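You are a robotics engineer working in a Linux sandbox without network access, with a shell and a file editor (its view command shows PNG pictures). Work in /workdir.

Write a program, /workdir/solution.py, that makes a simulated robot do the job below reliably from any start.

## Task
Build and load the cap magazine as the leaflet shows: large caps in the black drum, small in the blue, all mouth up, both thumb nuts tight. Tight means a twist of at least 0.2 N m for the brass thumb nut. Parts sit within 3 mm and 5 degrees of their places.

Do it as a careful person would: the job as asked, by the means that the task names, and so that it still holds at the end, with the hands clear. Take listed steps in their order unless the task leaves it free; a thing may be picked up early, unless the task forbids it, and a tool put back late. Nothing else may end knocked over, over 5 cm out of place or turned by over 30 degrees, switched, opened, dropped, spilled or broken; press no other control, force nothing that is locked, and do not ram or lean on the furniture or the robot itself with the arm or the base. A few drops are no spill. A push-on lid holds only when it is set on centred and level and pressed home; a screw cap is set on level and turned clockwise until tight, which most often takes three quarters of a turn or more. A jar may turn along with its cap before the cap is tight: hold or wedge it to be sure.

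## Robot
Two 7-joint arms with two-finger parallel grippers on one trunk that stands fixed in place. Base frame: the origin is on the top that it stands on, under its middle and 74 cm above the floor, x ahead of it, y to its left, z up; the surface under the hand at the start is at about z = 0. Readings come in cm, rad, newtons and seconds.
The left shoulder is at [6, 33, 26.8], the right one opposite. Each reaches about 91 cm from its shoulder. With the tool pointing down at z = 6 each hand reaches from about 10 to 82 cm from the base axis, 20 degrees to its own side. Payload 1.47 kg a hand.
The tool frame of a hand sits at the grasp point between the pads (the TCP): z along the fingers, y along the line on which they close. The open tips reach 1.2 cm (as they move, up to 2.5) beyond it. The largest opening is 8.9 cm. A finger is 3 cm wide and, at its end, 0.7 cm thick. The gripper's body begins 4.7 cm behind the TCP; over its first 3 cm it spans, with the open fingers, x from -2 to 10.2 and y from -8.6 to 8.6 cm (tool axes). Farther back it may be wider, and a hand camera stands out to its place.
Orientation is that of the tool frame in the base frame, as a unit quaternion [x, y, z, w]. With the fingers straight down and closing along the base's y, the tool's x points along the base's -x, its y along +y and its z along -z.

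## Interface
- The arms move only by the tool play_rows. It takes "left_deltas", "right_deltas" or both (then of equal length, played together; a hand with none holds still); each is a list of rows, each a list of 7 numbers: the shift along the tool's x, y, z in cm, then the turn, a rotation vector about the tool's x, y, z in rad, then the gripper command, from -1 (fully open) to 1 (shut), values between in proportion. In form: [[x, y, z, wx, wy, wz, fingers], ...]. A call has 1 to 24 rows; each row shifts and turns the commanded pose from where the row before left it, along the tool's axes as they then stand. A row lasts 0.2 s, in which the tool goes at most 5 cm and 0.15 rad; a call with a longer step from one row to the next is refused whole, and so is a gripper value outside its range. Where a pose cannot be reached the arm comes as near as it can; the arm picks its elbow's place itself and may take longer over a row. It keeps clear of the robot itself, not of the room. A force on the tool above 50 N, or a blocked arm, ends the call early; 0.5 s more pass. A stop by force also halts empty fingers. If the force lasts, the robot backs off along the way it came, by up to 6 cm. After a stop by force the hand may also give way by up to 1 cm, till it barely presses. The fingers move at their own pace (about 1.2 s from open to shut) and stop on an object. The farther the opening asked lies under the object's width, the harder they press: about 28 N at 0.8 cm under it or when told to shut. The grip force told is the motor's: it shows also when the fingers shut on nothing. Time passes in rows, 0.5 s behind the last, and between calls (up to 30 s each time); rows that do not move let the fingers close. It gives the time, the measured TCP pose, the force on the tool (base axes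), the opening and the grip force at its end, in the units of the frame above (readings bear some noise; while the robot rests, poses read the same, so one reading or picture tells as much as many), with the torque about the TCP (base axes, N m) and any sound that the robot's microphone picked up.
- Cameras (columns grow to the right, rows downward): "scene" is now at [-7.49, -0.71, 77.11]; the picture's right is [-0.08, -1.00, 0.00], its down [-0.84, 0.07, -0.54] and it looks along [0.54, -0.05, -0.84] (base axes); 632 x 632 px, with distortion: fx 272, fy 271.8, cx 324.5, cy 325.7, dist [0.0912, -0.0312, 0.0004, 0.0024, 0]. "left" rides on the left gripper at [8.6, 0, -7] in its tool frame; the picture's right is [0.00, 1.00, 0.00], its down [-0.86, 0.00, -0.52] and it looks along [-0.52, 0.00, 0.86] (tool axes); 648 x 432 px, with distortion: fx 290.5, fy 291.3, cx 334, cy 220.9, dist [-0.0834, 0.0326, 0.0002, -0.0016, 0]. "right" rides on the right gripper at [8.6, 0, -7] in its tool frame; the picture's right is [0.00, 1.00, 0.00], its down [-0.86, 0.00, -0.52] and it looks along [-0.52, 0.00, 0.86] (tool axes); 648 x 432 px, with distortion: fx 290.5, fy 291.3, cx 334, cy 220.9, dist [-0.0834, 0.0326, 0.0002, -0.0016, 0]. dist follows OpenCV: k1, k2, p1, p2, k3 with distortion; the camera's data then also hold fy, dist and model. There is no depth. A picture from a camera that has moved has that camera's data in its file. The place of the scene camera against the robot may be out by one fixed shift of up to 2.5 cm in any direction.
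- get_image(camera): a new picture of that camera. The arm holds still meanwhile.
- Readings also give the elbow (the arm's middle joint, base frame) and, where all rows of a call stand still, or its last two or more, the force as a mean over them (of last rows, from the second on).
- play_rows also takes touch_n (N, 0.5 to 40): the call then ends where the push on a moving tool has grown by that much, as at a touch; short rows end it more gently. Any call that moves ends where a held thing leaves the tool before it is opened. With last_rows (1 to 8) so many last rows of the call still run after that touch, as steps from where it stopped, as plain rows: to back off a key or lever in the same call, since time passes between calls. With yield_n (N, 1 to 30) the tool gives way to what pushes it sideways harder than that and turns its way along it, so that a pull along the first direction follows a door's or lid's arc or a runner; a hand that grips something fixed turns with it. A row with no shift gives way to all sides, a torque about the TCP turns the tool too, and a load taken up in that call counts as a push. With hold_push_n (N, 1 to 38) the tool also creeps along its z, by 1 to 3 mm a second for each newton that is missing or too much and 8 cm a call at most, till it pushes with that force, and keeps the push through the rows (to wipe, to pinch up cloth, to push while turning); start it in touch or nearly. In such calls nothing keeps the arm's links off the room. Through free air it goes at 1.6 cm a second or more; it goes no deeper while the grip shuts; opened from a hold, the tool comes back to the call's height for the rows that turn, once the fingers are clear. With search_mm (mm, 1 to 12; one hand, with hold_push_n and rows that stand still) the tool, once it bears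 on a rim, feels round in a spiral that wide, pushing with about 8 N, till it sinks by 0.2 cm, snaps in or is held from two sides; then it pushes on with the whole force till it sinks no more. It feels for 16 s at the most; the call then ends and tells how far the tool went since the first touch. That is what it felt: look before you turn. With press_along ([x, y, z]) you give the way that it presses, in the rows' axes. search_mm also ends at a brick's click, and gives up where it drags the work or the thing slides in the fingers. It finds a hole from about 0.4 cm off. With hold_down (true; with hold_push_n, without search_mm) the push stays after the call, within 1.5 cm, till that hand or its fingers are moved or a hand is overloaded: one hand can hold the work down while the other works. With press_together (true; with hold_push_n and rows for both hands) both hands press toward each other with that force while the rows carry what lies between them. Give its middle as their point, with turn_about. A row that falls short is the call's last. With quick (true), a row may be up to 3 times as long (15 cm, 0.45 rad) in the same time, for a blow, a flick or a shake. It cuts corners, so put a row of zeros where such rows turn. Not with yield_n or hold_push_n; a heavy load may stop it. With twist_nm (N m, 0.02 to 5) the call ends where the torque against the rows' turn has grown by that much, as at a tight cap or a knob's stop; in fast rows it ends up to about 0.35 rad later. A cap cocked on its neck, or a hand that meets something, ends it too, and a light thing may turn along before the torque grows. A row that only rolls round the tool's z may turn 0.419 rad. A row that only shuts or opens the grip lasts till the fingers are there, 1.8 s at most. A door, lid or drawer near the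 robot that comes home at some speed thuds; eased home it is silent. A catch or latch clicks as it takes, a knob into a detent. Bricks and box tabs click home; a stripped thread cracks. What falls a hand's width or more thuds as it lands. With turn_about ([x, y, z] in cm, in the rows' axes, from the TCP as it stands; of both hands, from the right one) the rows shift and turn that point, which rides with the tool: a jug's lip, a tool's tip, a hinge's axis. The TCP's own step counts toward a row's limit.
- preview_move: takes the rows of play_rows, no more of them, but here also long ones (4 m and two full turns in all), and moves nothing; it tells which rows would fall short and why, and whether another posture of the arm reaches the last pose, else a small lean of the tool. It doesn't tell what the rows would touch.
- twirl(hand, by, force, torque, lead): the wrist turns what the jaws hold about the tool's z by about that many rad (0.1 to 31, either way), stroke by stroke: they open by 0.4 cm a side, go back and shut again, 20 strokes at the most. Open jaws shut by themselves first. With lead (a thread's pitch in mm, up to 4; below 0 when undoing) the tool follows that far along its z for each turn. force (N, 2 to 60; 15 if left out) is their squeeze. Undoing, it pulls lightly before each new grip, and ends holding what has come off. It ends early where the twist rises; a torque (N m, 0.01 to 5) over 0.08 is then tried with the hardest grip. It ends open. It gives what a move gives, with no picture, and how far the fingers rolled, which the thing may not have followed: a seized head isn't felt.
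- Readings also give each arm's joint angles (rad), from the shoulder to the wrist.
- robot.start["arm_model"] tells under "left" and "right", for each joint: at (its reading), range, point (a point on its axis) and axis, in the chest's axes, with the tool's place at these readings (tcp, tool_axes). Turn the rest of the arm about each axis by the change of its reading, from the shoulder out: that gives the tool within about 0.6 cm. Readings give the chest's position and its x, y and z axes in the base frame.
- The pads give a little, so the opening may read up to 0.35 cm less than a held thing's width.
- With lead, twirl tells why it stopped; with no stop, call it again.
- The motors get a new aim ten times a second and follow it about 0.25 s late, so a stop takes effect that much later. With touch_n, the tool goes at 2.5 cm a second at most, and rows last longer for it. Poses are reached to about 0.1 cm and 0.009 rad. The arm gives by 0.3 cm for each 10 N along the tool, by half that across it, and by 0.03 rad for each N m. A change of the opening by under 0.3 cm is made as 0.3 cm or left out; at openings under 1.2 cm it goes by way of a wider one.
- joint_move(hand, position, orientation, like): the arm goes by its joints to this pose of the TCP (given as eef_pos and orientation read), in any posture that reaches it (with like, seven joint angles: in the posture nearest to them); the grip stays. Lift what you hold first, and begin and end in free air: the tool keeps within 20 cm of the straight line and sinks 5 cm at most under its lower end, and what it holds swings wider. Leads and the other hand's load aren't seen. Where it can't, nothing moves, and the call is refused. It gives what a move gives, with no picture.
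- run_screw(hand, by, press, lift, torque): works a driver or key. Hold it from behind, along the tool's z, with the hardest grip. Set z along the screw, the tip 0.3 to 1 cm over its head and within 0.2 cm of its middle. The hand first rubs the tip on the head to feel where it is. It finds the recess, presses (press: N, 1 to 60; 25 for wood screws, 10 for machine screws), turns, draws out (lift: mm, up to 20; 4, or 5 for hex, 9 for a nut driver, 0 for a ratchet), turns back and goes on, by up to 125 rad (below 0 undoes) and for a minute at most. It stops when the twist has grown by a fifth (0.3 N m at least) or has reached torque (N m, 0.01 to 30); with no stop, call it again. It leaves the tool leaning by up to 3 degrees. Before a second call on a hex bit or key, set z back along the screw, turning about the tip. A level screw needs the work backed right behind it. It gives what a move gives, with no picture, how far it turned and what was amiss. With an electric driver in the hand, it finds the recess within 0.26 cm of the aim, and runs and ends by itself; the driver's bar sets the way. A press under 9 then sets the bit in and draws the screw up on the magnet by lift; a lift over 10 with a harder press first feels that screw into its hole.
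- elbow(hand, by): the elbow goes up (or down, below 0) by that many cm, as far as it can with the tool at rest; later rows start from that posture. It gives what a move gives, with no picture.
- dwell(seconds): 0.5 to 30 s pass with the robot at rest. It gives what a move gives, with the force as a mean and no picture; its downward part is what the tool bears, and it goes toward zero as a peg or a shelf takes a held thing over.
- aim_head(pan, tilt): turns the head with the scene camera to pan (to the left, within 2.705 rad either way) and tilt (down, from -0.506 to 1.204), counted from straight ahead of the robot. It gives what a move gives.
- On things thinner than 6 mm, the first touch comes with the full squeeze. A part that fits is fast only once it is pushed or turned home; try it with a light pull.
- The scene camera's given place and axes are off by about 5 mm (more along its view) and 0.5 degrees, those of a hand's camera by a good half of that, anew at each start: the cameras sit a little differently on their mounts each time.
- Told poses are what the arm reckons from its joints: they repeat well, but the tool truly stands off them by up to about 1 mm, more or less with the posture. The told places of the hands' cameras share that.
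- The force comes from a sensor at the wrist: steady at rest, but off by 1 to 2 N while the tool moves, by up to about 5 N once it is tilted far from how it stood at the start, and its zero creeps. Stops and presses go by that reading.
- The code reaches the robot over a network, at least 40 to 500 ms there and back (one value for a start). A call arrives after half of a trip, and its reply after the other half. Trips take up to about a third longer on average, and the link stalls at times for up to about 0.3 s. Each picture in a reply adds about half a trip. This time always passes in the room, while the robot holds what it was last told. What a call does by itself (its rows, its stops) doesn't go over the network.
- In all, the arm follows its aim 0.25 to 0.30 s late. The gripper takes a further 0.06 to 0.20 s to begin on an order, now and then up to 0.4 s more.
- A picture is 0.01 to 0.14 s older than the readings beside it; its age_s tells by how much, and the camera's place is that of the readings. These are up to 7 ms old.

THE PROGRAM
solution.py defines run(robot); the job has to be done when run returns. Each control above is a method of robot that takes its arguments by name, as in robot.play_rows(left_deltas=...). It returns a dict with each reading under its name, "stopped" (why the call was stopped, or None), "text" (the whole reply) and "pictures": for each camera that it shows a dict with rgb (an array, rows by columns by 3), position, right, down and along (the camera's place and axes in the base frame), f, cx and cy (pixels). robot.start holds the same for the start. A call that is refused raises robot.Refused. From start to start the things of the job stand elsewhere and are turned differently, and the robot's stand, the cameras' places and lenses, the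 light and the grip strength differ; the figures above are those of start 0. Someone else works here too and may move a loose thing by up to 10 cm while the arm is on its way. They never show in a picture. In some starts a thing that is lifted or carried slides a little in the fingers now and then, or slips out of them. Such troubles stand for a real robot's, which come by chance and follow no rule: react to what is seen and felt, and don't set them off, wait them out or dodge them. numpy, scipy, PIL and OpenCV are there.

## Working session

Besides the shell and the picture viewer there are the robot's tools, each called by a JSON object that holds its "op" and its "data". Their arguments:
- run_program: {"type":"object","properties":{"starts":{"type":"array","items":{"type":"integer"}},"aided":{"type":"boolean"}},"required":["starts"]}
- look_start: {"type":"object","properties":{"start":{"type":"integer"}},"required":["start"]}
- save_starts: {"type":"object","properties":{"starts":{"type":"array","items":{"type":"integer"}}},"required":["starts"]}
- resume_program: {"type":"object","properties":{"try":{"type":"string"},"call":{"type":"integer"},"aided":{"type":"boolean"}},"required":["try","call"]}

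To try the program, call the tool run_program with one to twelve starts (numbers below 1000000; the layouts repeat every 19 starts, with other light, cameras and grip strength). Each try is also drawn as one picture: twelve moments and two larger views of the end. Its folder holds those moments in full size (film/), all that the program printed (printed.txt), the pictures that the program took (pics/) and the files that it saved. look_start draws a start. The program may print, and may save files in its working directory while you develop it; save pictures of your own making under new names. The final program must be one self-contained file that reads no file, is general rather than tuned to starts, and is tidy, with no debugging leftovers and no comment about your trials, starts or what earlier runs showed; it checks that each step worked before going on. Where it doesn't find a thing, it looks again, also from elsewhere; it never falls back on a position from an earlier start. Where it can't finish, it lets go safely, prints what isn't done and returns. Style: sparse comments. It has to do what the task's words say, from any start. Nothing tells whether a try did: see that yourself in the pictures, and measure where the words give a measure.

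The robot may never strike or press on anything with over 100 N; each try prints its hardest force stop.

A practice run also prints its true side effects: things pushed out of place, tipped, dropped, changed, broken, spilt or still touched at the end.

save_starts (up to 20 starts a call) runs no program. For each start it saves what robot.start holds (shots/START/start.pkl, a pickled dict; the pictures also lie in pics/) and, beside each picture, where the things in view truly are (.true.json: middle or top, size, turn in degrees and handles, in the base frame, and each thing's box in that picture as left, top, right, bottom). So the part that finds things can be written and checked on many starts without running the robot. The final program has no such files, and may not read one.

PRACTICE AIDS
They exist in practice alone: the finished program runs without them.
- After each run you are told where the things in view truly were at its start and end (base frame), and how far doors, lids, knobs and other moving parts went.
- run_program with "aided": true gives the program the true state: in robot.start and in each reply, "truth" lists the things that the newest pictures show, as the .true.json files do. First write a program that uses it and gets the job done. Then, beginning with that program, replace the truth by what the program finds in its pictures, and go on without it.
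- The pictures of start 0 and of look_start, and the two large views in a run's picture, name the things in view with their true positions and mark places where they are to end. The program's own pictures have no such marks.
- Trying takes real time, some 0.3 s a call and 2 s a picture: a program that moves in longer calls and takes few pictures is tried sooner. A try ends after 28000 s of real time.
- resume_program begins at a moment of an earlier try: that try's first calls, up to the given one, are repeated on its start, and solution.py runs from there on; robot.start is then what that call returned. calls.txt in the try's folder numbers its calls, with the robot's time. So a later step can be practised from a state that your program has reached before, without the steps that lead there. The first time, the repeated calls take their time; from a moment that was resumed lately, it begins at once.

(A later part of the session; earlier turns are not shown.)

```bash
cd /workdir; cat src/z_dev.py; ls runs/026_start30 runs/026_start30/film; grep -v "^\[" runs/026_start30/log.txt | cut -c1-170 | head -120
```

```text
# ---------------- development harness (not part of the final program) ----------------
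import pickle, time, traceback, os
LOG = open('log.txt', 'w')
def log(*a):
    print(*a, file=LOG, flush=True)
np.set_printoptions(precision=2, suppress=True, linewidth=200)
def ps(T):
    return f"{place_of(T)} yaw {np.degrees(yaw_of(T)):.1f} tilt {np.degrees(np.arccos(np.clip(abs(T[2,2]),0,1))):.1f}"
class Proxy:
    def __init__(s, r):
        s.r = r; s.start = r.start; s.Refused = r.Refused; s.n = 0; s.truth = None; s.t = 0; s.last = None; s.t0 = time.time()
    def __getattr__(s, name):
        def f(**kw):
            s.n += 1
            try:
                out = getattr(s.r, name)(**kw)
            except s.Refused as e:
                log(f'[{s.n}] {name} REFUSED {e}'); raise
            h = kw.get('hand') or ('left' if 'left_deltas' in kw else 'right' if 'right_deltas' in kw else None)
            opts = {k: v for k, v in kw.items() if 'deltas' not in k and k not in ('press_along', 'hand', 'position', 'orientation', 'like')}
            s.t = out.get('time_s', s.t)
            if name == 'get_image':
                s.truth = out.get('truth'); s.last = out['pictures']
                log(f'[{s.n}] picture {kw["camera"]}')
            elif name == 'preview_move':
                log(f'[{s.n}] preview', out['text'][:200].replace('\n', ' '))
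            elif h:
                T = frame(out[h + '_eef_pos'], Rotation.from_quat(out[h + '_orientation']).as_rotvec())
                extra = {k: v for k, v in out.items() if not k.startswith(('left_', 'right_', 'chest', 'head', 'time_s', 'text', 'pictures', 'truth', 'stopped')) and 'joints allow' not in k}
                log(f"[{s.n}] t={s.t} {name} {h[0]} n={len(kw.get(h + '_deltas', []))} {opts or ''} {ps(T)} w={out[h + '_width']} gf={out[h + '_gripper_force']} F={out[h + '_ft_force']} q={np.array(out[h + '_joint angles']).round(1).tolist()} {('STOP ' + out['stopped']) if out['stopped'] else ''} {extra or ''}")
            return out
        return f
NAMES = {'large weld cap': LARGE_CAP, 'small weld cap': SMALL_CAP, 'brass thumb nut': NUT, 'black drum': BLACK_DRUM, 'blue drum': BLUE_DRUM, 'clear cover': COVER, 'large cap holder': HOLDER, 'small cap holder': HOLDER}
JOB = None
def true_of(kind, pose):
    R = JOB.robot
    c = carried(pose, [(0, 0, kind.height / 2)])[0]
    L = [t for t in (R.truth or []) if NAMES.get(t['name']) is kind or (kind in CAPS and NAMES.get(t['name']) in CAPS)]
    if not L: return 'no truth'
    t = min(L, key=lambda t: np.linalg.norm(np.array(t['centre']) - c))
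    dy = np.degrees(wrap(np.radians(t['yaw'] - 90) - yaw_of(pose), kind.period)) if kind.period else 0
    return f"TRUE {t['name']} d={np.array(t['centre']) - c} dyaw {dy:.1f} tilt {t['tilt']}"
def traced(owner, name, after=None, before=None):
    f = owner[name] if isinstance(owner, dict) else getattr(owner, name)
    def g(*a, **k):
        if before: before(*a, **k)
        try:
            r = f(*a, **k)
        except Trouble as e:
            if not getattr(e, 'told', 0): log(f'  TROUBLE in {name}: {e}'); e.told = 1
            raise
        if after: after(r, *a, **k)
        return r
    if isinstance(owner, dict): owner[name] = g
    else: setattr(owner, name, g)
STATES = {}
def keep(r, arm):
    tb = JOB.table
    STATES[JOB.robot.n] = dict(side=arm.side, mount=arm.mount, offset=arm.offset, pose=arm.pose, width=arm.width, opening=arm.opening, truth=JOB.robot.truth, bench=tb.bench, leaflet=tb.leaflet,
        bare=np.packbits(tb.bare), spots=tb.spots[[0, -1]], seats=[(t.kind.name, t.pose, t.mouth, t.filled) for t in tb.seats],
        loose=[(t.kind.name, t.pose, t.quality) for t in tb.loose], mounted=[(t.kind.name, t.pose) for t in tb.mounted], load=JOB.load and (JOB.load.kind.name, JOB.load.pose))
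    if KEEP: pickle.dump(STATES, open('states.pkl', 'wb'))
KEEP = True
traced(Arm, 'look', keep)
traced(globals(), 'calibrate', lambda r, sights, b: log('  calibrate', len(sights), ps(r[0]), {h: (place_of(o), place_of(m), np.degrees(turn_of(m))) for h, (o, m) in r[1].items()}, 'rms', round(r[2], 2)))
def show_table(r=None, *a):
    tb = JOB.table
    log('  leaflet', ps(tb.leaflet))
    for t in tb.loose: log('   ', t.kind.name, ps(t.pose), round(t.quality, 2))
traced(Table, 'absorb', lambda r, tb, v: log('  absorb:', [sum(t.kind is k for t in tb.loose) for k in LOOSE], 'odd', [(t.kind.name, t.middle.round(1).tolist(), round(float(t.pose[2, 2]), 1), round(t.quality, 2)) for t in tb.loose if not (t.upright and t.on_table)], 'unseen', tb.unseen.sum()))
traced(Surveyor, 'survey', show_table)
def attach(job):
    global JOB
    JOB = job
    return job
traced(Handler, 'examine', lambda r, j, arm, th: log('  examine', r.kind.name, ps(r.pose), round(r.quality, 2), 'moved', round(float(apart(r.pose, th.pose)), 2), true_of(r.kind, r.pose)))
traced(Assembler, 'plan', lambda r, j, th, seat: log('  plan', th.kind.name, th.middle, r and (r.arm.side, round(r.cost, 2), ps(r.grasp), 'RESCUE w %.2f' % r.width if r.end is None else '')))
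traced(globals(), 'fit_held', lambda r, v, k, pose: log('  held', k.name, 'fit shift', place_of(r) - place_of(pose), round(np.degrees(wrap(yaw_of(r) - yaw_of(pose))), 1), true_of(k, pose)))
traced(Assembler, 'confirm', lambda r, j, seats, view=None: log('  confirm', r, [true_of(s.kind, s.pose) for s in seats[:1]], [t['tilt'] for t in j.robot.truth or [] if len(seats) > 1]))
traced(Handler, 'steady', lambda r, j, arm, cap, *a: log('  steadied', true_of(cap.kind, cap.pose)))
traced(Handler, 'free_place', lambda r, j, arm, turn: log('  free place', turn, r is not None and ps(r)))
traced(globals(), 'find_leaning', lambda r, v, k, near: log('  leaning', k.name, ps(r.pose), round(r.quality, 2), true_of(k, r.pose)))
traced(Assembler, 'fill', before=lambda j, seat: seat.filled or log('=== fill', seat.kind.name, ps(seat.pose)))
for _n in ('go', 'take', 'tidy', 'advance', 'seek', 'lookout'): traced(Assembler, _n)
def restore(job, blob):
    import base64, zlib
    d = pickle.loads(zlib.decompress(base64.b64decode(blob)))
    kinds = {k.name: k for k in LOOSE}
    tb = job.table = Table(d['bench'], d['bench'] @ d['leaflet'])
    tb.bare[:] = (tb.spots[:, 0] > 15) & (tb.spots[:, 0] < 75) & (abs(tb.spots[:, 1]) < 35); tb.unseen[:] = False
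    tb.loose = [Thing(kinds[k], p, q) for k, p, q in d['loose']]
    tb.seats = [Seat(kinds[k], p, mouth=m, filled=f) for k, p, m, f in d['seats']]
    for arm in job.arms:
        arm.offset, arm.mount = d['fix'][arm.side]; arm.opening = arm.width
        if arm.side == d['side']: job.active = arm; arm.opening = d.get('opening', arm.width)
    job.load = d['load'] and Thing(kinds[d['load'][0]], d['load'][1])
def harness(robot, body, blob=None):
    P = Proxy(robot)
    if blob:
        import base64, zlib
        P.start = dict(robot.start, arm_model=pickle.loads(zlib.decompress(base64.b64decode(blob)))['arm_model'])
    job = attach(Assembler(P))
    try:
        if blob: restore(job, blob)
        body(job)
    except Exception:
        log(traceback.format_exc()); print(traceback.format_exc()[-600:])
    job.withdraw()
    job.report()
    print('t', P.t, 'troubles', dict(__import__('collections').Counter(t[-75:][:40] if 'left the tool' not in t else 'slip' for t in job.troubles)))
def run(robot):
    harness(robot, lambda job: job.work())
runs/026_start30:
calls.txt
film
film.png
log.txt
pics
printed.txt
solution.py
states.pkl

runs/026_start30/film:
00_0s.png
01_21s.png
02_48s.png
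03_74s.png
04_109s.png
05_142s.png
06_187s.png
07_235s.png
08_292s.png
09_363s.png
10_556s.png
11_732s.png
  calibrate 22 [35.03 -2.98  0.  ] yaw 0.1 tilt 0.0 {'left': (array([ 0.08, -0.03,  0.  ]), array([ 0.23, -0.29,  0.33]), array([ 0.03,  0.53, -0.1 ])), 'right': (array([
  absorb: [0, 1, 1, 1, 1, 4, 3] odd [] unseen 1063
  absorb: [1, 1, 1, 1, 1, 5, 4] odd [] unseen 984
  absorb: [1, 1, 1, 2, 1, 6, 5] odd [] unseen 914
  absorb: [1, 1, 1, 2, 2, 6, 5] odd [] unseen 891
  absorb: [1, 1, 1, 2, 2, 6, 5] odd [] unseen 866
  absorb: [1, 1, 1, 2, 2, 6, 5] odd [] unseen 856
  absorb: [1, 1, 1, 2, 2, 6, 5] odd [] unseen 566
  absorb: [1, 1, 1, 2, 2, 6, 6] odd [] unseen 458
  leaflet [26.69 -0.14 -0.  ] yaw -0.2 tilt 0.0
    large cap [42.89 11.67  0.  ] yaw -0.0 tilt 0.0 0.77
    large cap [19.93 19.84  0.  ] yaw -0.0 tilt 0.0 0.67
    blue drum [ 51.94 -27.51   0.  ] yaw -0.0 tilt 0.0 0.57
    cap holder [28.45 19.64  0.  ] yaw -0.0 tilt 0.0 0.54
    thumb nut [ 37.23 -17.53  -0.  ] yaw -0.0 tilt 0.0 0.57
    cover [49.58 -2.8  -0.  ] yaw 12.9 tilt 0.0 0.72
    thumb nut [ 14.49 -19.84  -0.  ] yaw -0.0 tilt 0.0 0.64
    large cap [36.06 22.19  0.  ] yaw -0.0 tilt 0.0 0.66
    small cap [ 14.7 -13.1   0. ] yaw -0.0 tilt 0.0 0.66
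    small cap [26.83  7.02  0.  ] yaw -0.0 tilt 0.0 0.66
    small cap [ 24.39 -12.06   0.  ] yaw -0.0 tilt 0.0 0.62
    black drum [47.86 20.64  0.  ] yaw -0.0 tilt 0.0 0.56
    cap holder [ 28.54 -25.44  -0.  ] yaw 0.1 tilt 0.0 0.49
    large cap [13.05 -2.78  0.  ] yaw -0.0 tilt 0.0 0.55
    large cap [20.5   1.62  0.  ] yaw -0.0 tilt 0.0 0.58
    large cap [20.8   8.54  0.  ] yaw -0.0 tilt 0.0 0.57
    small cap [ 37.2  -24.97  -0.  ] yaw -0.0 tilt 0.0 0.56
    small cap [ 23.87 -16.34  -0.  ] yaw -0.0 tilt 0.0 0.55
    small cap [ 25.86 -38.56  -0.  ] yaw -0.0 tilt 0.0 0.56
=== fill black drum [35.03  2.62  1.4 ] yaw 0.1 tilt 0.0
  plan black drum [47.86 20.64  1.3 ] ('right', np.float64(0.64), '[47.86 20.64  3.99] yaw 15.0 tilt 0.0', '')
  absorb: [1, 1, 1, 2, 2, 6, 6] odd [] unseen 412
  examine black drum [47.9  20.68  0.  ] yaw 24.4 tilt 0.0 0.77 moved 0.05 TRUE black drum d=[ 0.   -0.08  0.  ] dyaw -0.4 tilt 0
  plan black drum [47.9  20.68  1.3 ] ('right', np.float64(0.19), '[47.9  20.68  3.99] yaw 9.4 tilt 0.0', '')
  held black drum fit shift [-0.    0.    0.09] -0.6 TRUE black drum d=[-0.02  0.03 -0.03] dyaw 0.4 tilt 0
  confirm True ['TRUE black drum d=[-0.03 -0.02  0.  ] dyaw -0.1 tilt 0'] []
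=== fill blue drum [35.04 -8.58  1.4 ] yaw 0.1 tilt 0.0
  plan blue drum [ 51.94 -27.51   1.3 ] ('right', np.float64(0.49), '[ 51.94 -27.51   3.99] yaw -60.0 tilt 0.0', '')
  absorb: [0, 1, 1, 2, 2, 6, 6] odd [] unseen 373
  examine blue drum [ 51.91 -27.64   0.  ] yaw -2.1 tilt 0.0 0.75 moved 0.14 TRUE blue drum d=[-0.01 -0.06  0.  ] dyaw 0.1 tilt 0
  plan blue drum [ 51.91 -27.64   1.3 ] ('right', np.float64(0.23), '[ 51.91 -27.64   3.99] yaw -62.1 tilt 0.0', '')
  held blue drum fit shift [ 0.   -0.    0.05] -0.4 TRUE blue drum d=[ 0.05 -0.05  0.03] dyaw -0.2 tilt 0
  confirm True ['TRUE blue drum d=[-0.04 -0.02  0.  ] dyaw 0.9 tilt 0'] []
=== fill large cap [35.03 -0.98  1.7 ] yaw -89.9 tilt 0.0
  plan large cap [20.5   1.62  1.  ] ('right', np.float64(0.67), '[20.5   1.62  3.31] yaw -60.0 tilt 0.0', '')
  absorb: [0, 0, 1, 2, 2, 6, 6] odd [] unseen 373
  examine large cap [20.48  1.65  0.  ] yaw -0.0 tilt 0.0 0.77 moved 0.04 TRUE large weld cap d=[-0.08 -0.05  0.  ] dyaw 0.0 tilt 0
  plan large cap [20.48  1.65  1.  ] ('right', np.float64(0.22), '[20.48  1.65  3.31] yaw -60.0 tilt 0.0', '')
  held large cap fit shift [0. 0. 0.] 0.0 TRUE large weld cap d=[ 0.05 -0.   -0.03] dyaw 0.0 tilt 0
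  confirm True ['TRUE large weld cap d=[ 0.07 -0.02  0.  ] dyaw 0.0 tilt 0'] []
=== fill large cap [38.14  0.82  1.7 ] yaw -29.9 tilt 0.0
  plan large cap [42.98 11.77  1.  ] ('right', np.float64(1.2), '[42.98 11.77  3.31] yaw -45.0 tilt 0.0', '')
  absorb: [0, 0, 1, 2, 2, 5, 6] odd [] unseen 371
  examine large cap [42.93 11.76  0.  ] yaw -0.0 tilt 0.0 0.77 moved 0.05 TRUE large weld cap d=[-0.03 -0.06  0.  ] dyaw 0.0 tilt 0
  plan large cap [42.93 11.76  1.  ] ('right', np.float64(0.97), '[42.93 11.76  3.31] yaw -45.0 tilt 0.0', '')
  held large cap fit shift [0. 0. 0.] 0.0 TRUE large weld cap d=[ 0.05 -0.05  0.05] dyaw 0.0 tilt 0
  confirm True ['TRUE large weld cap d=[0.06 0.08 0.  ] dyaw 0.0 tilt 0'] []
=== fill large cap [31.91  0.81  1.7 ] yaw -149.9 tilt 0.0
  plan large cap [20.79  8.52  1.  ] ('right', np.float64(1.89), '[21.02  8.58  3.56] yaw 15.0 tilt 11.5', '')
  absorb: [0, 0, 1, 2, 2, 4, 6] odd [] unseen 371
  examine large cap [20.7   8.52  0.  ] yaw -0.0 tilt 0.0 0.74 moved 0.09 TRUE large weld cap d=[-0.   -0.02  0.  ] dyaw 0.0 tilt 0
  plan large cap [20.7   8.52  1.  ] ('right', np.float64(1.57), '[20.93  8.58  3.56] yaw 15.0 tilt 11.5', '')
  held large cap fit shift [0. 0. 0.] 0.0 TRUE large weld cap d=[-0.   -0.07 -0.06] dyaw 0.0 tilt 1
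  confirm True ['TRUE large weld cap d=[-0.01 -0.01  0.  ] dyaw 0.0 tilt 0'] []
=== fill large cap [38.14  4.42  1.7 ] yaw 30.1 tilt 0.0
  plan large cap [13.02 -2.75  1.  ] ('right', np.float64(3.21), '[13.29 -2.48  3.72] yaw -135.0 tilt 31.5', '')
  plan large cap [36.06 22.19  1.  ] ('right', np.float64(1.06), '[36.06 22.19  3.31] yaw 30.0 tilt 0.0', '')
  absorb: [0, 0, 1, 2, 2, 3, 6] odd [] unseen 346
  examine large cap [36.02 22.2   0.  ] yaw -0.0 tilt 0.0 0.78 moved 0.04 TRUE large weld cap d=[0.08 0.   0.  ] dyaw 0.0 tilt 0
  plan large cap [36.02 22.2   1.  ] ('right', np.float64(0.88), '[36.02 22.2   3.31] yaw 30.0 tilt 0.0', '')
  held large cap fit shift [0. 0. 0.] 0.0 TRUE large weld cap d=[ 0.05 -0.05  0.01] dyaw 0.0 tilt 0
  confirm True ['TRUE large weld cap d=[0.06 0.08 0.  ] dyaw 0.0 tilt 3'] []
=== fill large cap [31.91  4.41  1.7 ] yaw 150.1 tilt 0.0
  plan large cap [19.96 19.88  1.  ] ('right', np.float64(1.95), '[20.1  19.92  3.7 ] yaw 15.0 tilt 22.9', '')
  absorb: [0, 0, 1, 2, 2, 2, 6] odd [] unseen 346
  examine large cap [19.95 19.87  0.  ] yaw -0.0 tilt 0.0 0.73 moved 0.02 TRUE large weld cap d=[ 0.05 -0.07  0.  ] dyaw 0.0 tilt 0
  plan large cap [19.95 19.87  1.  ] ('right', np.float64(1.73), '[20.08 19.91  3.7 ] yaw 15.0 tilt 22.9', '')
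  held large cap fit shift [0. 0. 0.] 0.0 TRUE large weld cap d=[0.05 0.01 0.04] dyaw 0.0 tilt 0
  steadied TRUE large weld cap d=[-0.01  0.09  0.  ] dyaw 0.0 tilt 0
  confirm True ['TRUE large weld cap d=[-0.01  0.09  0.  ] dyaw 0.0 tilt 0'] []
=== fill large cap [35.02  6.22  1.7 ] yaw 90.1 tilt 0.0
  plan large cap [13.02 -2.75  1.  ] ('right', np.float64(2.17), '[13.14 -2.82  3.7 ] yaw -30.0 tilt 22.9', '')
  absorb: [0, 0, 1, 2, 2, 1, 6] odd [] unseen 346
  examine large cap [13.02 -2.68  0.  ] yaw -0.0 tilt 0.0 0.73 moved 0.07 TRUE large weld cap d=[-0.02 -0.12  0.  ] dyaw 0.0 tilt 0
  plan large cap [13.02 -2.68  1.  ] ('right', np.float64(1.93), '[13.15 -2.75  3.7 ] yaw -30.0 tilt 22.9', '')
  held large cap fit shift [0. 0. 0.] 0.0 TRUE large weld cap d=[ 0.04  0.08 -0.02] dyaw 0.0 tilt 0
  steadied TRUE large weld cap d=[ 0.08 -0.02  0.  ] dyaw 0.0 tilt 9
  confirm True ['TRUE large weld cap d=[-0.02 -0.02  0.  ] dyaw 0.0 tilt 6'] []
=== fill small cap [35.03 -4.98  1.9 ] yaw 90.1 tilt 0.0
  plan small cap [26.82  7.05  0.8 ] ('right', np.float64(2.22), '[26.96  7.05  3.55] yaw 180.0 tilt 22.9', '')
  absorb: [0, 0, 1, 2, 2, 0, 6] odd [] unseen 344
  examine small cap [26.94  6.98  0.  ] yaw -0.0 tilt 0.0 0.8 moved 0.14 TRUE small weld cap d=[-0.14 -0.08 -0.  ] dyaw 0.0 tilt 0
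  plan small cap [26.94  6.98  0.8 ] ('right', np.float64(1.97), '[27.08  6.98  3.55] yaw 180.0 tilt 22.9', '')
  held small cap fit shift [0. 0. 0.] 0.0 TRUE small weld cap d=[ 0.03  0.1  -0.01] dyaw 0.0 tilt 1
  confirm True ['TRUE small weld cap d=[-0.03 -0.02  0.1 ] dyaw 0.0 tilt 9'] []
=== fill small cap [38.15 -6.78  1.9 ] yaw 30.1 tilt 0.0
  plan small cap [ 24.39 -12.06   0.8 ] ('right', np.float64(0.85), '[ 24.39 -12.06   3.16] yaw -150.0 tilt 0.0', '')
  absorb: [0, 0, 1, 2, 2, 0, 5] odd [] unseen 344
  examine small cap [ 24.42 -11.95   0.  ] yaw -0.0 tilt 0.0 0.79 moved 0.12 TRUE small weld cap d=[-0.02 -0.05 -0.  ] dyaw 0.0 tilt 0
  plan small cap [ 24.42 -11.95   0.8 ] ('right', np.float64(0.53), '[ 24.42 -11.95   3.16] yaw -150.0 tilt 0.0', '')
  held small cap fit shift [0. 0. 0.] 0.0 TRUE small weld cap d=[-0.09 -0.06 -0.04] dyaw 0.0 tilt 1
  confirm True ['TRUE small weld cap d=[-0.05  0.08  0.  ] dyaw 0.0 tilt 0'] []
=== fill small cap [31.92 -6.79  1.9 ] yaw 150.1 tilt 0.0
  plan small cap [ 23.91 -16.3    0.8 ] ('right', np.float64(1.22), '[ 23.91 -16.3    3.16] yaw 150.0 tilt 0.0', '')
  absorb: [0, 0, 1, 2, 2, 0, 4] odd [] unseen 340
  examine small cap [ 23.86 -16.31   0.  ] yaw -0.0 tilt 0.0 0.8 moved 0.05 TRUE small weld cap d=[ 0.04 -0.09 -0.  ] dyaw 0.0 tilt 0
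  plan small cap [ 23.86 -16.31   0.8 ] ('right', np.float64(0.87), '[ 23.86 -16.31   3.16] yaw 150.0 tilt 0.0', '')
  held small cap fit shift [0. 0. 0.] 0.0 TRUE small weld cap d=[ 0.05 -0.01  0.04] dyaw 0.0 tilt 0
  confirm True ['TRUE small weld cap d=[-0.02  0.09  0.  ] dyaw 0.0 tilt 0'] []
=== fill small cap [ 38.16 -10.38   1.9 ] yaw -29.9 tilt 0.0
  plan small cap [ 14.72 -13.06   0.8 ] ('right', np.float64(1.76), '[ 14.92 -12.94   3.41] yaw -150.0 tilt 11.5', '')
  absorb: [0, 0, 1, 2, 2, 0, 3] odd [] unseen 336
  examine small cap [ 14.7  -13.08   0.  ] yaw -0.0 tilt 0.0 0.8 moved 0.03 TRUE small weld cap d=[-0.   -0.02 -0.  ] dyaw 0.0 tilt 0
  plan small cap [ 14.7  -13.08   0.8 ] ('right', np.float64(1.45), '[ 14.91 -12.97   3.41] yaw -150.0 tilt 11.5', '')
  held small cap fit shift [0. 0. 0.] 0.0 TRUE small weld cap d=[-0.02 -0.02 -0.01] dyaw 0.0 tilt 0
  confirm True ['TRUE small weld cap d=[-0.06 -0.02  0.  ] dyaw 0.0 tilt 0'] []
=== fill small cap [ 31.92 -10.39   1.9 ] yaw -149.9 tilt 0.0
  plan small cap [ 37.27 -24.99   0.8 ] ('right', np.float64(0.68), '[ 37.27 -24.99   3.16] yaw 180.0 tilt 0.0', '')
  absorb: [0, 0, 1, 2, 2, 0, 2] odd [] unseen 334
  examine small cap [ 37.23 -25.03   0.  ] yaw -0.0 tilt 0.0 0.8 moved 0.05 TRUE small weld cap d=[-0.03  0.03 -0.  ] dyaw 0.0 tilt 0
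```

```bash
cd /workdir; for d in runs/026_*; do echo == $d; grep "confirm" $d/log.txt | sed -e "s/.*TRUE \([a-z]*\) \([a-z]*\).*d=\(\[[^]]*\]\).*tilt \([0-9]*\).*\] \(\[.*\]\)/\1 \4 \5/" | tr '\n' ';' | sed -e 's/ \[\]//g'; echo; done; cat runs/026_start30/printed.txt | tail -40
```

```text
== runs/026_start20
black 0;blue 0;large 0;large 0;large 0;large 0;large 0;large 0;small 3;small 0;small 0;small 0;small 0;small 0;large 0 [0, 0, 0, 0, 0, 0, 0, 0, 0, 0, 0, 0, 0, 0, 0, 0];clear 0;brass 0;brass 0;brass 0 [0, 0, 0, 0, 0, 0, 0, 0, 0, 0, 0, 0, 0, 0, 0, 0];
== runs/026_start21
black 0;blue 0;large 0;large 0;large 0;large 0;large 0;large 0;small 1;small 0;small 0;small 0;small 0;small 0;large 0 [0, 0, 0, 0, 0, 0, 0, 0, 0, 0, 0, 0, 0, 0, 0, 0];clear 0;brass 0;brass 0;brass 0 [0, 0, 0, 0, 0, 0, 0, 0, 0, 0, 0, 0, 0, 0, 0, 0];
== runs/026_start25
black 0;blue 0;large 0;large 0;large 0;large 0;large 0;large 0;small 0;small 0;small 5;small 1;small 0;small 0;large 0 [0, 0, 0, 0, 0, 0, 0, 0, 0, 0, 0, 0, 0, 0, 0, 0];clear 0;brass 0;brass 0;brass 0 [0, 0, 0, 0, 0, 0, 0, 0, 0, 0, 0, 0, 0, 0, 0, 0];
== runs/026_start26
black 0;blue 0;large 0;large 0;large 0;large 0;large 0;large 0;small 0;small 0;small 0;small 5;small 0;small 0;large 0 [0, 0, 0, 0, 0, 0, 0, 0, 0, 0, 0, 0, 0, 0, 0, 0];clear 0;brass 0;brass 0;brass 0 [0, 0, 0, 0, 0, 0, 0, 0, 0, 0, 0, 0, 0, 0, 0, 0];
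== runs/026_start29
black 0;blue 0;large 0;large 1;large 0;large 0;large 0;large 0;small 0;small 0;small 0;small 0;small 2;small 0;large 0 [0, 0, 0, 0, 0, 0, 0, 0, 1, 0, 0, 0, 0, 0, 0, 0];clear 0;brass 0;brass 0;brass 0 [0, 0, 0, 0, 0, 0, 0, 0, 1, 0, 0, 0, 0, 0, 0, 0];
== runs/026_start30
black 0;blue 0;large 0;large 0;large 0;large 3;large 0;large 6;small 9;small 0;small 0;small 0;small 0;small 0;large 0 [0, 0, 0, 6, 0, 0, 0, 0, 0, 8, 0, 0, 0, 0, 0, 0];clear 0;brass 0;brass 0;brass 0 [0, 0, 0, 6, 0, 0, 0, 0, 0, 8, 0, 0, 0, 0, 0, 0];
== runs/026_start32
black 0;blue 0;large 0;large 0;large 0;large 0;large 0;large 1;small 0;small 0;small 0;small 0;small 0;small 0;large 0 [0, 0, 0, 0, 0, 1, 0, 0, 0, 0, 0, 0, 0, 0, 0, 0];clear 0;brass 0;brass 0;brass 0 [0, 0, 0, 0, 0, 1, 0, 0, 0, 0, 0, 0, 0, 0, 0, 0];
== runs/026_start33
black 0;blue 0;large 0;large 0;large 0;large 0;large 0;large 0;small 0;small 0;small 0;small 0;small 0;small 0;large 0 [0, 0, 0, 0, 0, 0, 0, 0, 0, 0, 0, 0, 0, 0, 0, 0];clear 0;brass 0;brass 0;brass 0 [0, 0, 0, 0, 0, 0, 0, 0, 0, 0, 0, 0, 0, 0, 0, 0];
== runs/026_start34
black 0;blue 0;large 0;large 0;large 0;large 0;large 0;large 0;small 0;small 1;small 0;small 0;small 0;small 0;large 0 [0, 0, 0, 0, 0, 0, 0, 0, 0, 0, 0, 0, 0, 0, 0, 0];clear 0;brass 0;brass 0;brass 0 [0, 0, 0, 0, 0, 0, 0, 0, 0, 0, 0, 0, 0, 0, 0, 0];
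== runs/026_start43
black 0;blue 0;large 0;large 0;large 0;large 0;large 0;large 3;small 0;small 0;small 0;small 0;small 0;small 0;large 0 [0, 0, 0, 0, 3, 0, 0, 0, 0, 0, 0, 0, 0, 0, 0, 0];clear 0;brass 0;brass 0;brass 0 [0, 0, 0, 0, 3, 0, 0, 0, 0, 0, 0, 0, 0, 0, 0, 0];
The magazine is built and loaded, and both thumb nuts are tight.
t 732.0 troubles {}
```

```bash
cd /workdir; awk '/=== fill large cap \[35.02  6.22/,/=== fill small cap \[38.15/' runs/026_start30/log.txt | cut -c1-230; for d in runs/024_* runs/023_* runs/020_*; do echo -n "$d: "; grep "confirm" $d/log.txt | sed -e "s/.*TRUE \([a-z]*\) \([a-z]*\).*d=\(\[[^]]*\]\).*tilt \([0-9]*\).*\] \(\[.*\]\)/\4\5/" | tr '\n' ' ' | sed -e 's/\[\]//g; s/, //g' | cut -c1-150; echo; done
```

```text
=== fill large cap [35.02  6.22  1.7 ] yaw 90.1 tilt 0.0
  plan large cap [13.02 -2.75  1.  ] ('right', np.float64(2.17), '[13.14 -2.82  3.7 ] yaw -30.0 tilt 22.9', '')
[139] t=214.5 joint_move r n=0  [13.21 -2.86  7.9 ] yaw -29.9 tilt 22.8 w=2.48 gf=0.0 F=[-0.3, -0.4, -0.1] q=[1.2, -0.2, -0.0, 2.8, 0.7, 0.6, -2.0]  
[140] picture right
  absorb: [0, 0, 1, 2, 2, 1, 6] odd [] unseen 346
  examine large cap [13.02 -2.68  0.  ] yaw -0.0 tilt 0.0 0.73 moved 0.07 TRUE large weld cap d=[-0.02 -0.12  0.  ] dyaw 0.0 tilt 0
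  plan large cap [13.02 -2.68  1.  ] ('right', np.float64(1.93), '[13.15 -2.75  3.7 ] yaw -30.0 tilt 22.9', '')
[141] t=216.1 play_rows r n=2  [13.25 -2.8   5.73] yaw -29.9 tilt 22.8 w=2.48 gf=0.1 F=[0.0, -0.1, 0.3] q=[1.2, -0.2, -0.0, 2.8, 0.8, 0.6, -2.1]  
[142] preview every row is in reach
[143] t=217.8 play_rows r n=5 {'touch_n': 5} [13.18 -2.72  3.66] yaw -29.9 tilt 22.8 w=2.48 gf=0.0 F=[0.1, -0.5, -0.4] q=[1.2, -0.1, -0.0, 2.8, 0.9, 0.5, -2.2]  
[144] t=219.0 play_rows r n=1  [13.28 -2.73  3.65] yaw -30.4 tilt 23.3 w=1.56 gf=19.3 F=[-0.5, -0.2, -0.3] q=[1.2, -0.1, -0.0, 2.8, 0.9, 0.5, -2.2]  
[145] t=220.2 play_rows r n=3  [13.25 -2.74  7.92] yaw -30.4 tilt 23.2 w=1.56 gf=18.6 F=[0.0, -0.2, -0.7] q=[1.2, -0.2, -0.0, 2.8, 0.7, 0.7, -2.0]  
[146] t=222.4 play_rows r n=8  [35.11  6.04  8.67] yaw -60.3 tilt 23.5 w=1.56 gf=18.3 F=[-0.2, -0.3, -0.6] q=[1.0, 0.2, -0.1, 2.2, 0.7, 0.7, -1.9]  
[147] picture right
  held large cap fit shift [0. 0. 0.] 0.0 TRUE large weld cap d=[ 0.04  0.08 -0.02] dyaw 0.0 tilt 0
[148] t=223.9 play_rows r n=2 {'touch_n': 5} [35.25  6.08  6.78] yaw -60.1 tilt 23.1 w=1.56 gf=19.5 F=[-0.2, -0.5, -0.3] q=[0.9, 0.3, -0.1, 2.2, 0.7, 0.6, -1.9]  
[149] t=225.6 play_rows r n=4 {'touch_n': 5} [35.32  6.11  6.08] yaw -60.3 tilt 23.1 w=1.56 gf=18.9 F=[-0.7, -0.4, -0.2] q=[0.9, 0.3, -0.1, 2.2, 0.8, 0.6, -1.9] STOP stopped in row 4 (right hand): the force on the tool changed by 
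[150] t=226.8 play_rows r n=1  [35.32  6.12  6.07] yaw -60.3 tilt 23.1 w=2.48 gf=0.1 F=[0.0, -0.2, -0.2] q=[0.9, 0.3, -0.1, 2.2, 0.8, 0.6, -1.9]  
[151] t=228.2 play_rows r n=4  [35.38  6.08 10.8 ] yaw -60.3 tilt 23.1 w=2.48 gf=0.0 F=[0.1, -0.2, -0.1] q=[0.9, 0.2, -0.1, 2.2, 0.7, 0.7, -1.8]  
[152] picture right
[153] t=229.8 play_rows r n=1  [35.38  6.07 10.77] yaw -60.3 tilt 23.1 w=2.88 gf=0.1 F=[0.1, -0.3, -0.2] q=[0.9, 0.2, -0.1, 2.2, 0.7, 0.7, -1.8]  
[154] t=231.9 joint_move r n=0  [35.12  6.16  6.98] yaw -90.0 tilt 0.1 w=2.88 gf=0.1 F=[-0.5, -0.6, 0.0] q=[0.9, 0.3, 0.0, 2.2, -0.0, 0.7, -0.6]  
[155] preview every row is in reach
[156] t=233.4 play_rows r n=4 {'touch_n': 5} [35.12  6.22  5.53] yaw -89.8 tilt 0.0 w=2.88 gf=0.0 F=[-0.3, 0.0, 0.0] q=[0.9, 0.3, 0.0, 2.2, -0.0, 0.6, -0.6]  
[157] t=234.8 play_rows r n=1  [35.12  6.22  5.53] yaw -89.8 tilt 0.2 w=1.56 gf=20.2 F=[-0.2, 0.0, 0.2] q=[0.9, 0.3, 0.0, 2.2, -0.0, 0.6, -0.6]  
[158] t=236.0 play_rows r n=1  [35.12  6.22  5.52] yaw -89.8 tilt 0.2 w=2.48 gf=0.1 F=[-0.2, -0.1, 0.0] q=[0.9, 0.3, 0.0, 2.2, -0.0, 0.6, -0.6]  
[159] t=237.4 play_rows r n=4  [35.08  6.2  10.23] yaw -89.8 tilt 0.2 w=2.48 gf=0.0 F=[0.1, -0.3, 0.0] q=[0.9, 0.2, 0.0, 2.1, -0.0, 0.8, -0.6]  
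  steadied TRUE large weld cap d=[ 0.08 -0.02  0.  ] dyaw 0.0 tilt 9
[160] picture right
  confirm True ['TRUE large weld cap d=[-0.02 -0.02  0.  ] dyaw 0.0 tilt 6'] []
=== fill small cap [35.03 -4.98  1.9 ] yaw 90.1 tilt 0.0
  plan small cap [26.82  7.05  0.8 ] ('right', np.float64(2.22), '[26.96  7.05  3.55] yaw 180.0 tilt 22.9', '')
[161] t=240.4 joint_move r n=0  [27.05  7.08 10.24] yaw 179.8 tilt 23.0 w=2.48 gf=0.2 F=[-0.1, -0.1, -0.2] q=[1.0, 0.3, -0.0, 2.1, 0.4, 1.1, 0.7]  
[162] t=241.4 play_rows r n=2  [27.02  6.97  7.73] yaw -179.7 tilt 23.0 w=2.16 gf=0.0 F=[-0.2, -0.1, -0.2] q=[1.0, 0.3, -0.0, 2.1, 0.4, 1.0, 0.7]  
[163] picture right
  absorb: [0, 0, 1, 2, 2, 0, 6] odd [] unseen 344
  examine small cap [26.94  6.98  0.  ] yaw -0.0 tilt 0.0 0.8 moved 0.14 TRUE small weld cap d=[-0.14 -0.08 -0.  ] dyaw 0.0 tilt 0
  plan small cap [26.94  6.98  0.8 ] ('right', np.float64(1.97), '[27.08  6.98  3.55] yaw 180.0 tilt 22.9', '')
[164] t=243.5 play_rows r n=2  [27.24  6.89  5.34] yaw 179.7 tilt 23.1 w=2.16 gf=0.0 F=[-0.2, -0.2, -0.2] q=[1.0, 0.4, -0.0, 2.1, 0.4, 1.0, 0.7]  
[165] preview every row is in reach
[166] t=245.0 play_rows r n=4 {'touch_n': 5} [27.09  6.96  3.49] yaw -179.8 tilt 22.5 w=2.16 gf=0.1 F=[0.1, 0.0, 0.0] q=[1.0, 0.4, 0.0, 2.1, 0.4, 0.9, 0.7]  
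[167] t=246.2 play_rows r n=1  [27.08  6.96  3.48] yaw -179.8 tilt 22.5 w=1.29 gf=22.7 F=[0.2, -0.1, 0.0] q=[1.0, 0.4, 0.0, 2.1, 0.4, 0.9, 0.7]  
[168] t=247.4 play_rows r n=3  [27.1   7.02  7.82] yaw -179.8 tilt 22.5 w=1.29 gf=22.4 F=[-0.4, 0.1, -0.2] q=[1.0, 0.3, -0.0, 2.1, 0.4, 1.0, 0.7]  
[169] t=250.6 play_rows r n=12  [35.18 -5.09  8.29] yaw 105.2 tilt 22.6 w=1.29 gf=23.4 F=[-0.2, 0.0, -0.3] q=[0.8, -0.0, -0.1, 2.6, 0.7, 0.6, 1.3]  
[170] picture right
  held small cap fit shift [0. 0. 0.] 0.0 TRUE small weld cap d=[ 0.03  0.1  -0.01] dyaw 0.0 tilt 1
[171] t=252.2 play_rows r n=2 {'touch_n': 5} [35.04 -5.07  6.61] yaw 105.3 tilt 22.4 w=1.29 gf=23.1 F=[-0.1, 0.0, -0.2] q=[0.8, 0.0, -0.1, 2.6, 0.8, 0.5, 1.3]  
[172] t=253.6 play_rows r n=4 {'touch_n': 5} [35.11 -5.11  5.84] yaw 105.2 tilt 22.6 w=1.29 gf=22.7 F=[-0.2, -1.4, 0.3] q=[0.8, 0.1, -0.1, 2.6, 0.8, 0.5, 1.2]  
[173] t=254.8 play_rows r n=1  [35.1  -5.06  5.82] yaw 105.3 tilt 22.5 w=2.21 gf=0.1 F=[0.1, 0.9, 1.2] q=[0.8, 0.1, -0.1, 2.6, 0.8, 0.5, 1.2]  
[174] t=256.2 play_rows r n=4  [35.01 -5.19 10.49] yaw 105.2 tilt 22.5 w=2.21 gf=0.1 F=[-0.1, -0.3, -0.2] q=[0.8, -0.1, -0.1, 2.6, 0.7, 0.6, 1.4]  
[175] picture right
  confirm True ['TRUE small weld cap d=[-0.03 -0.02  0.1 ] dyaw 0.0 tilt 9'] []
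=== fill small cap [38.15 -6.78  1.9 ] yaw 30.1 tilt 0.0
runs/024_start78: 0 0 0 0 0 0 0 1 4 2 0 2 0 0 0[0000010000000000] 0 

runs/024_start79: 0 0 0 0 0 0 0 0 0 0 0 0 0 0 0[0000000000000000] 0 0 0 0[0000000000000000] 

runs/024_start80: 0 0 0 0 0 0 0 0 1 0 2 0 0 0 0[0000000000000000] 0 0 0 0[000014000001600000] 

runs/024_start82: 0 0 0 0 0 0 0 

runs/024_start85: 0 0 0 0 0 0 0 1 0 0 0 0 0 0 0[0000100000000000] 0 0 0 0[0000100000000000] 

runs/024_start86: 0 0 0 0 0 0 0 0 0 0 0 8 0 0 0 0[0000000000000000] 0 0[0000000000000000] 0[0000000000000000] 

runs/024_start87: 0 0 0 8 0 0 0 0 0 0 0 0 0 0 0[0000000000000000] 0 0 

runs/024_start90: 0 0 0 0 0 0 

runs/024_start93: 0 0 0 4 0 0 0 0 0 0 1 0 0 0 0[0000000000000000] 0 0 0 0[0000000000000000] 

runs/024_start94: 0 0 0 0 0 0 0 2 0 0 0 0 0 0 0[0000020000000000] 0 0 0 0[0000020000000000] 

runs/023_start54: 0 0 0 0 0 0 0 0 0 0 0 0 5 0 0[0000000000000000] 0 0 0 0[0000000000000000] 

runs/023_start57: 0 0 0 0 0 0 0 0 0 0 0 0 0 0 0[0000000000000000] 0 0 0 0[0000000000000000] 

runs/023_start58: 0 0 0 0 0 0 0 0 0 0 0 0 0 

runs/023_start65: 0 0 0 0 0 0 0 0 0 0 0 0 0 0 0[0000000000000000] 0 0 0 0[0000000000000000] 

runs/020_start50: 0 0 0 0 0 0 0 0 0 0 0 0 1 0 0[0000000000000000] 0 0 0 0[0000000000000000] 

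runs/020_start53: 0 0 0 0 0 0 0 0 0 0 0 0 0 0[0000000000000000] 0 0 
```

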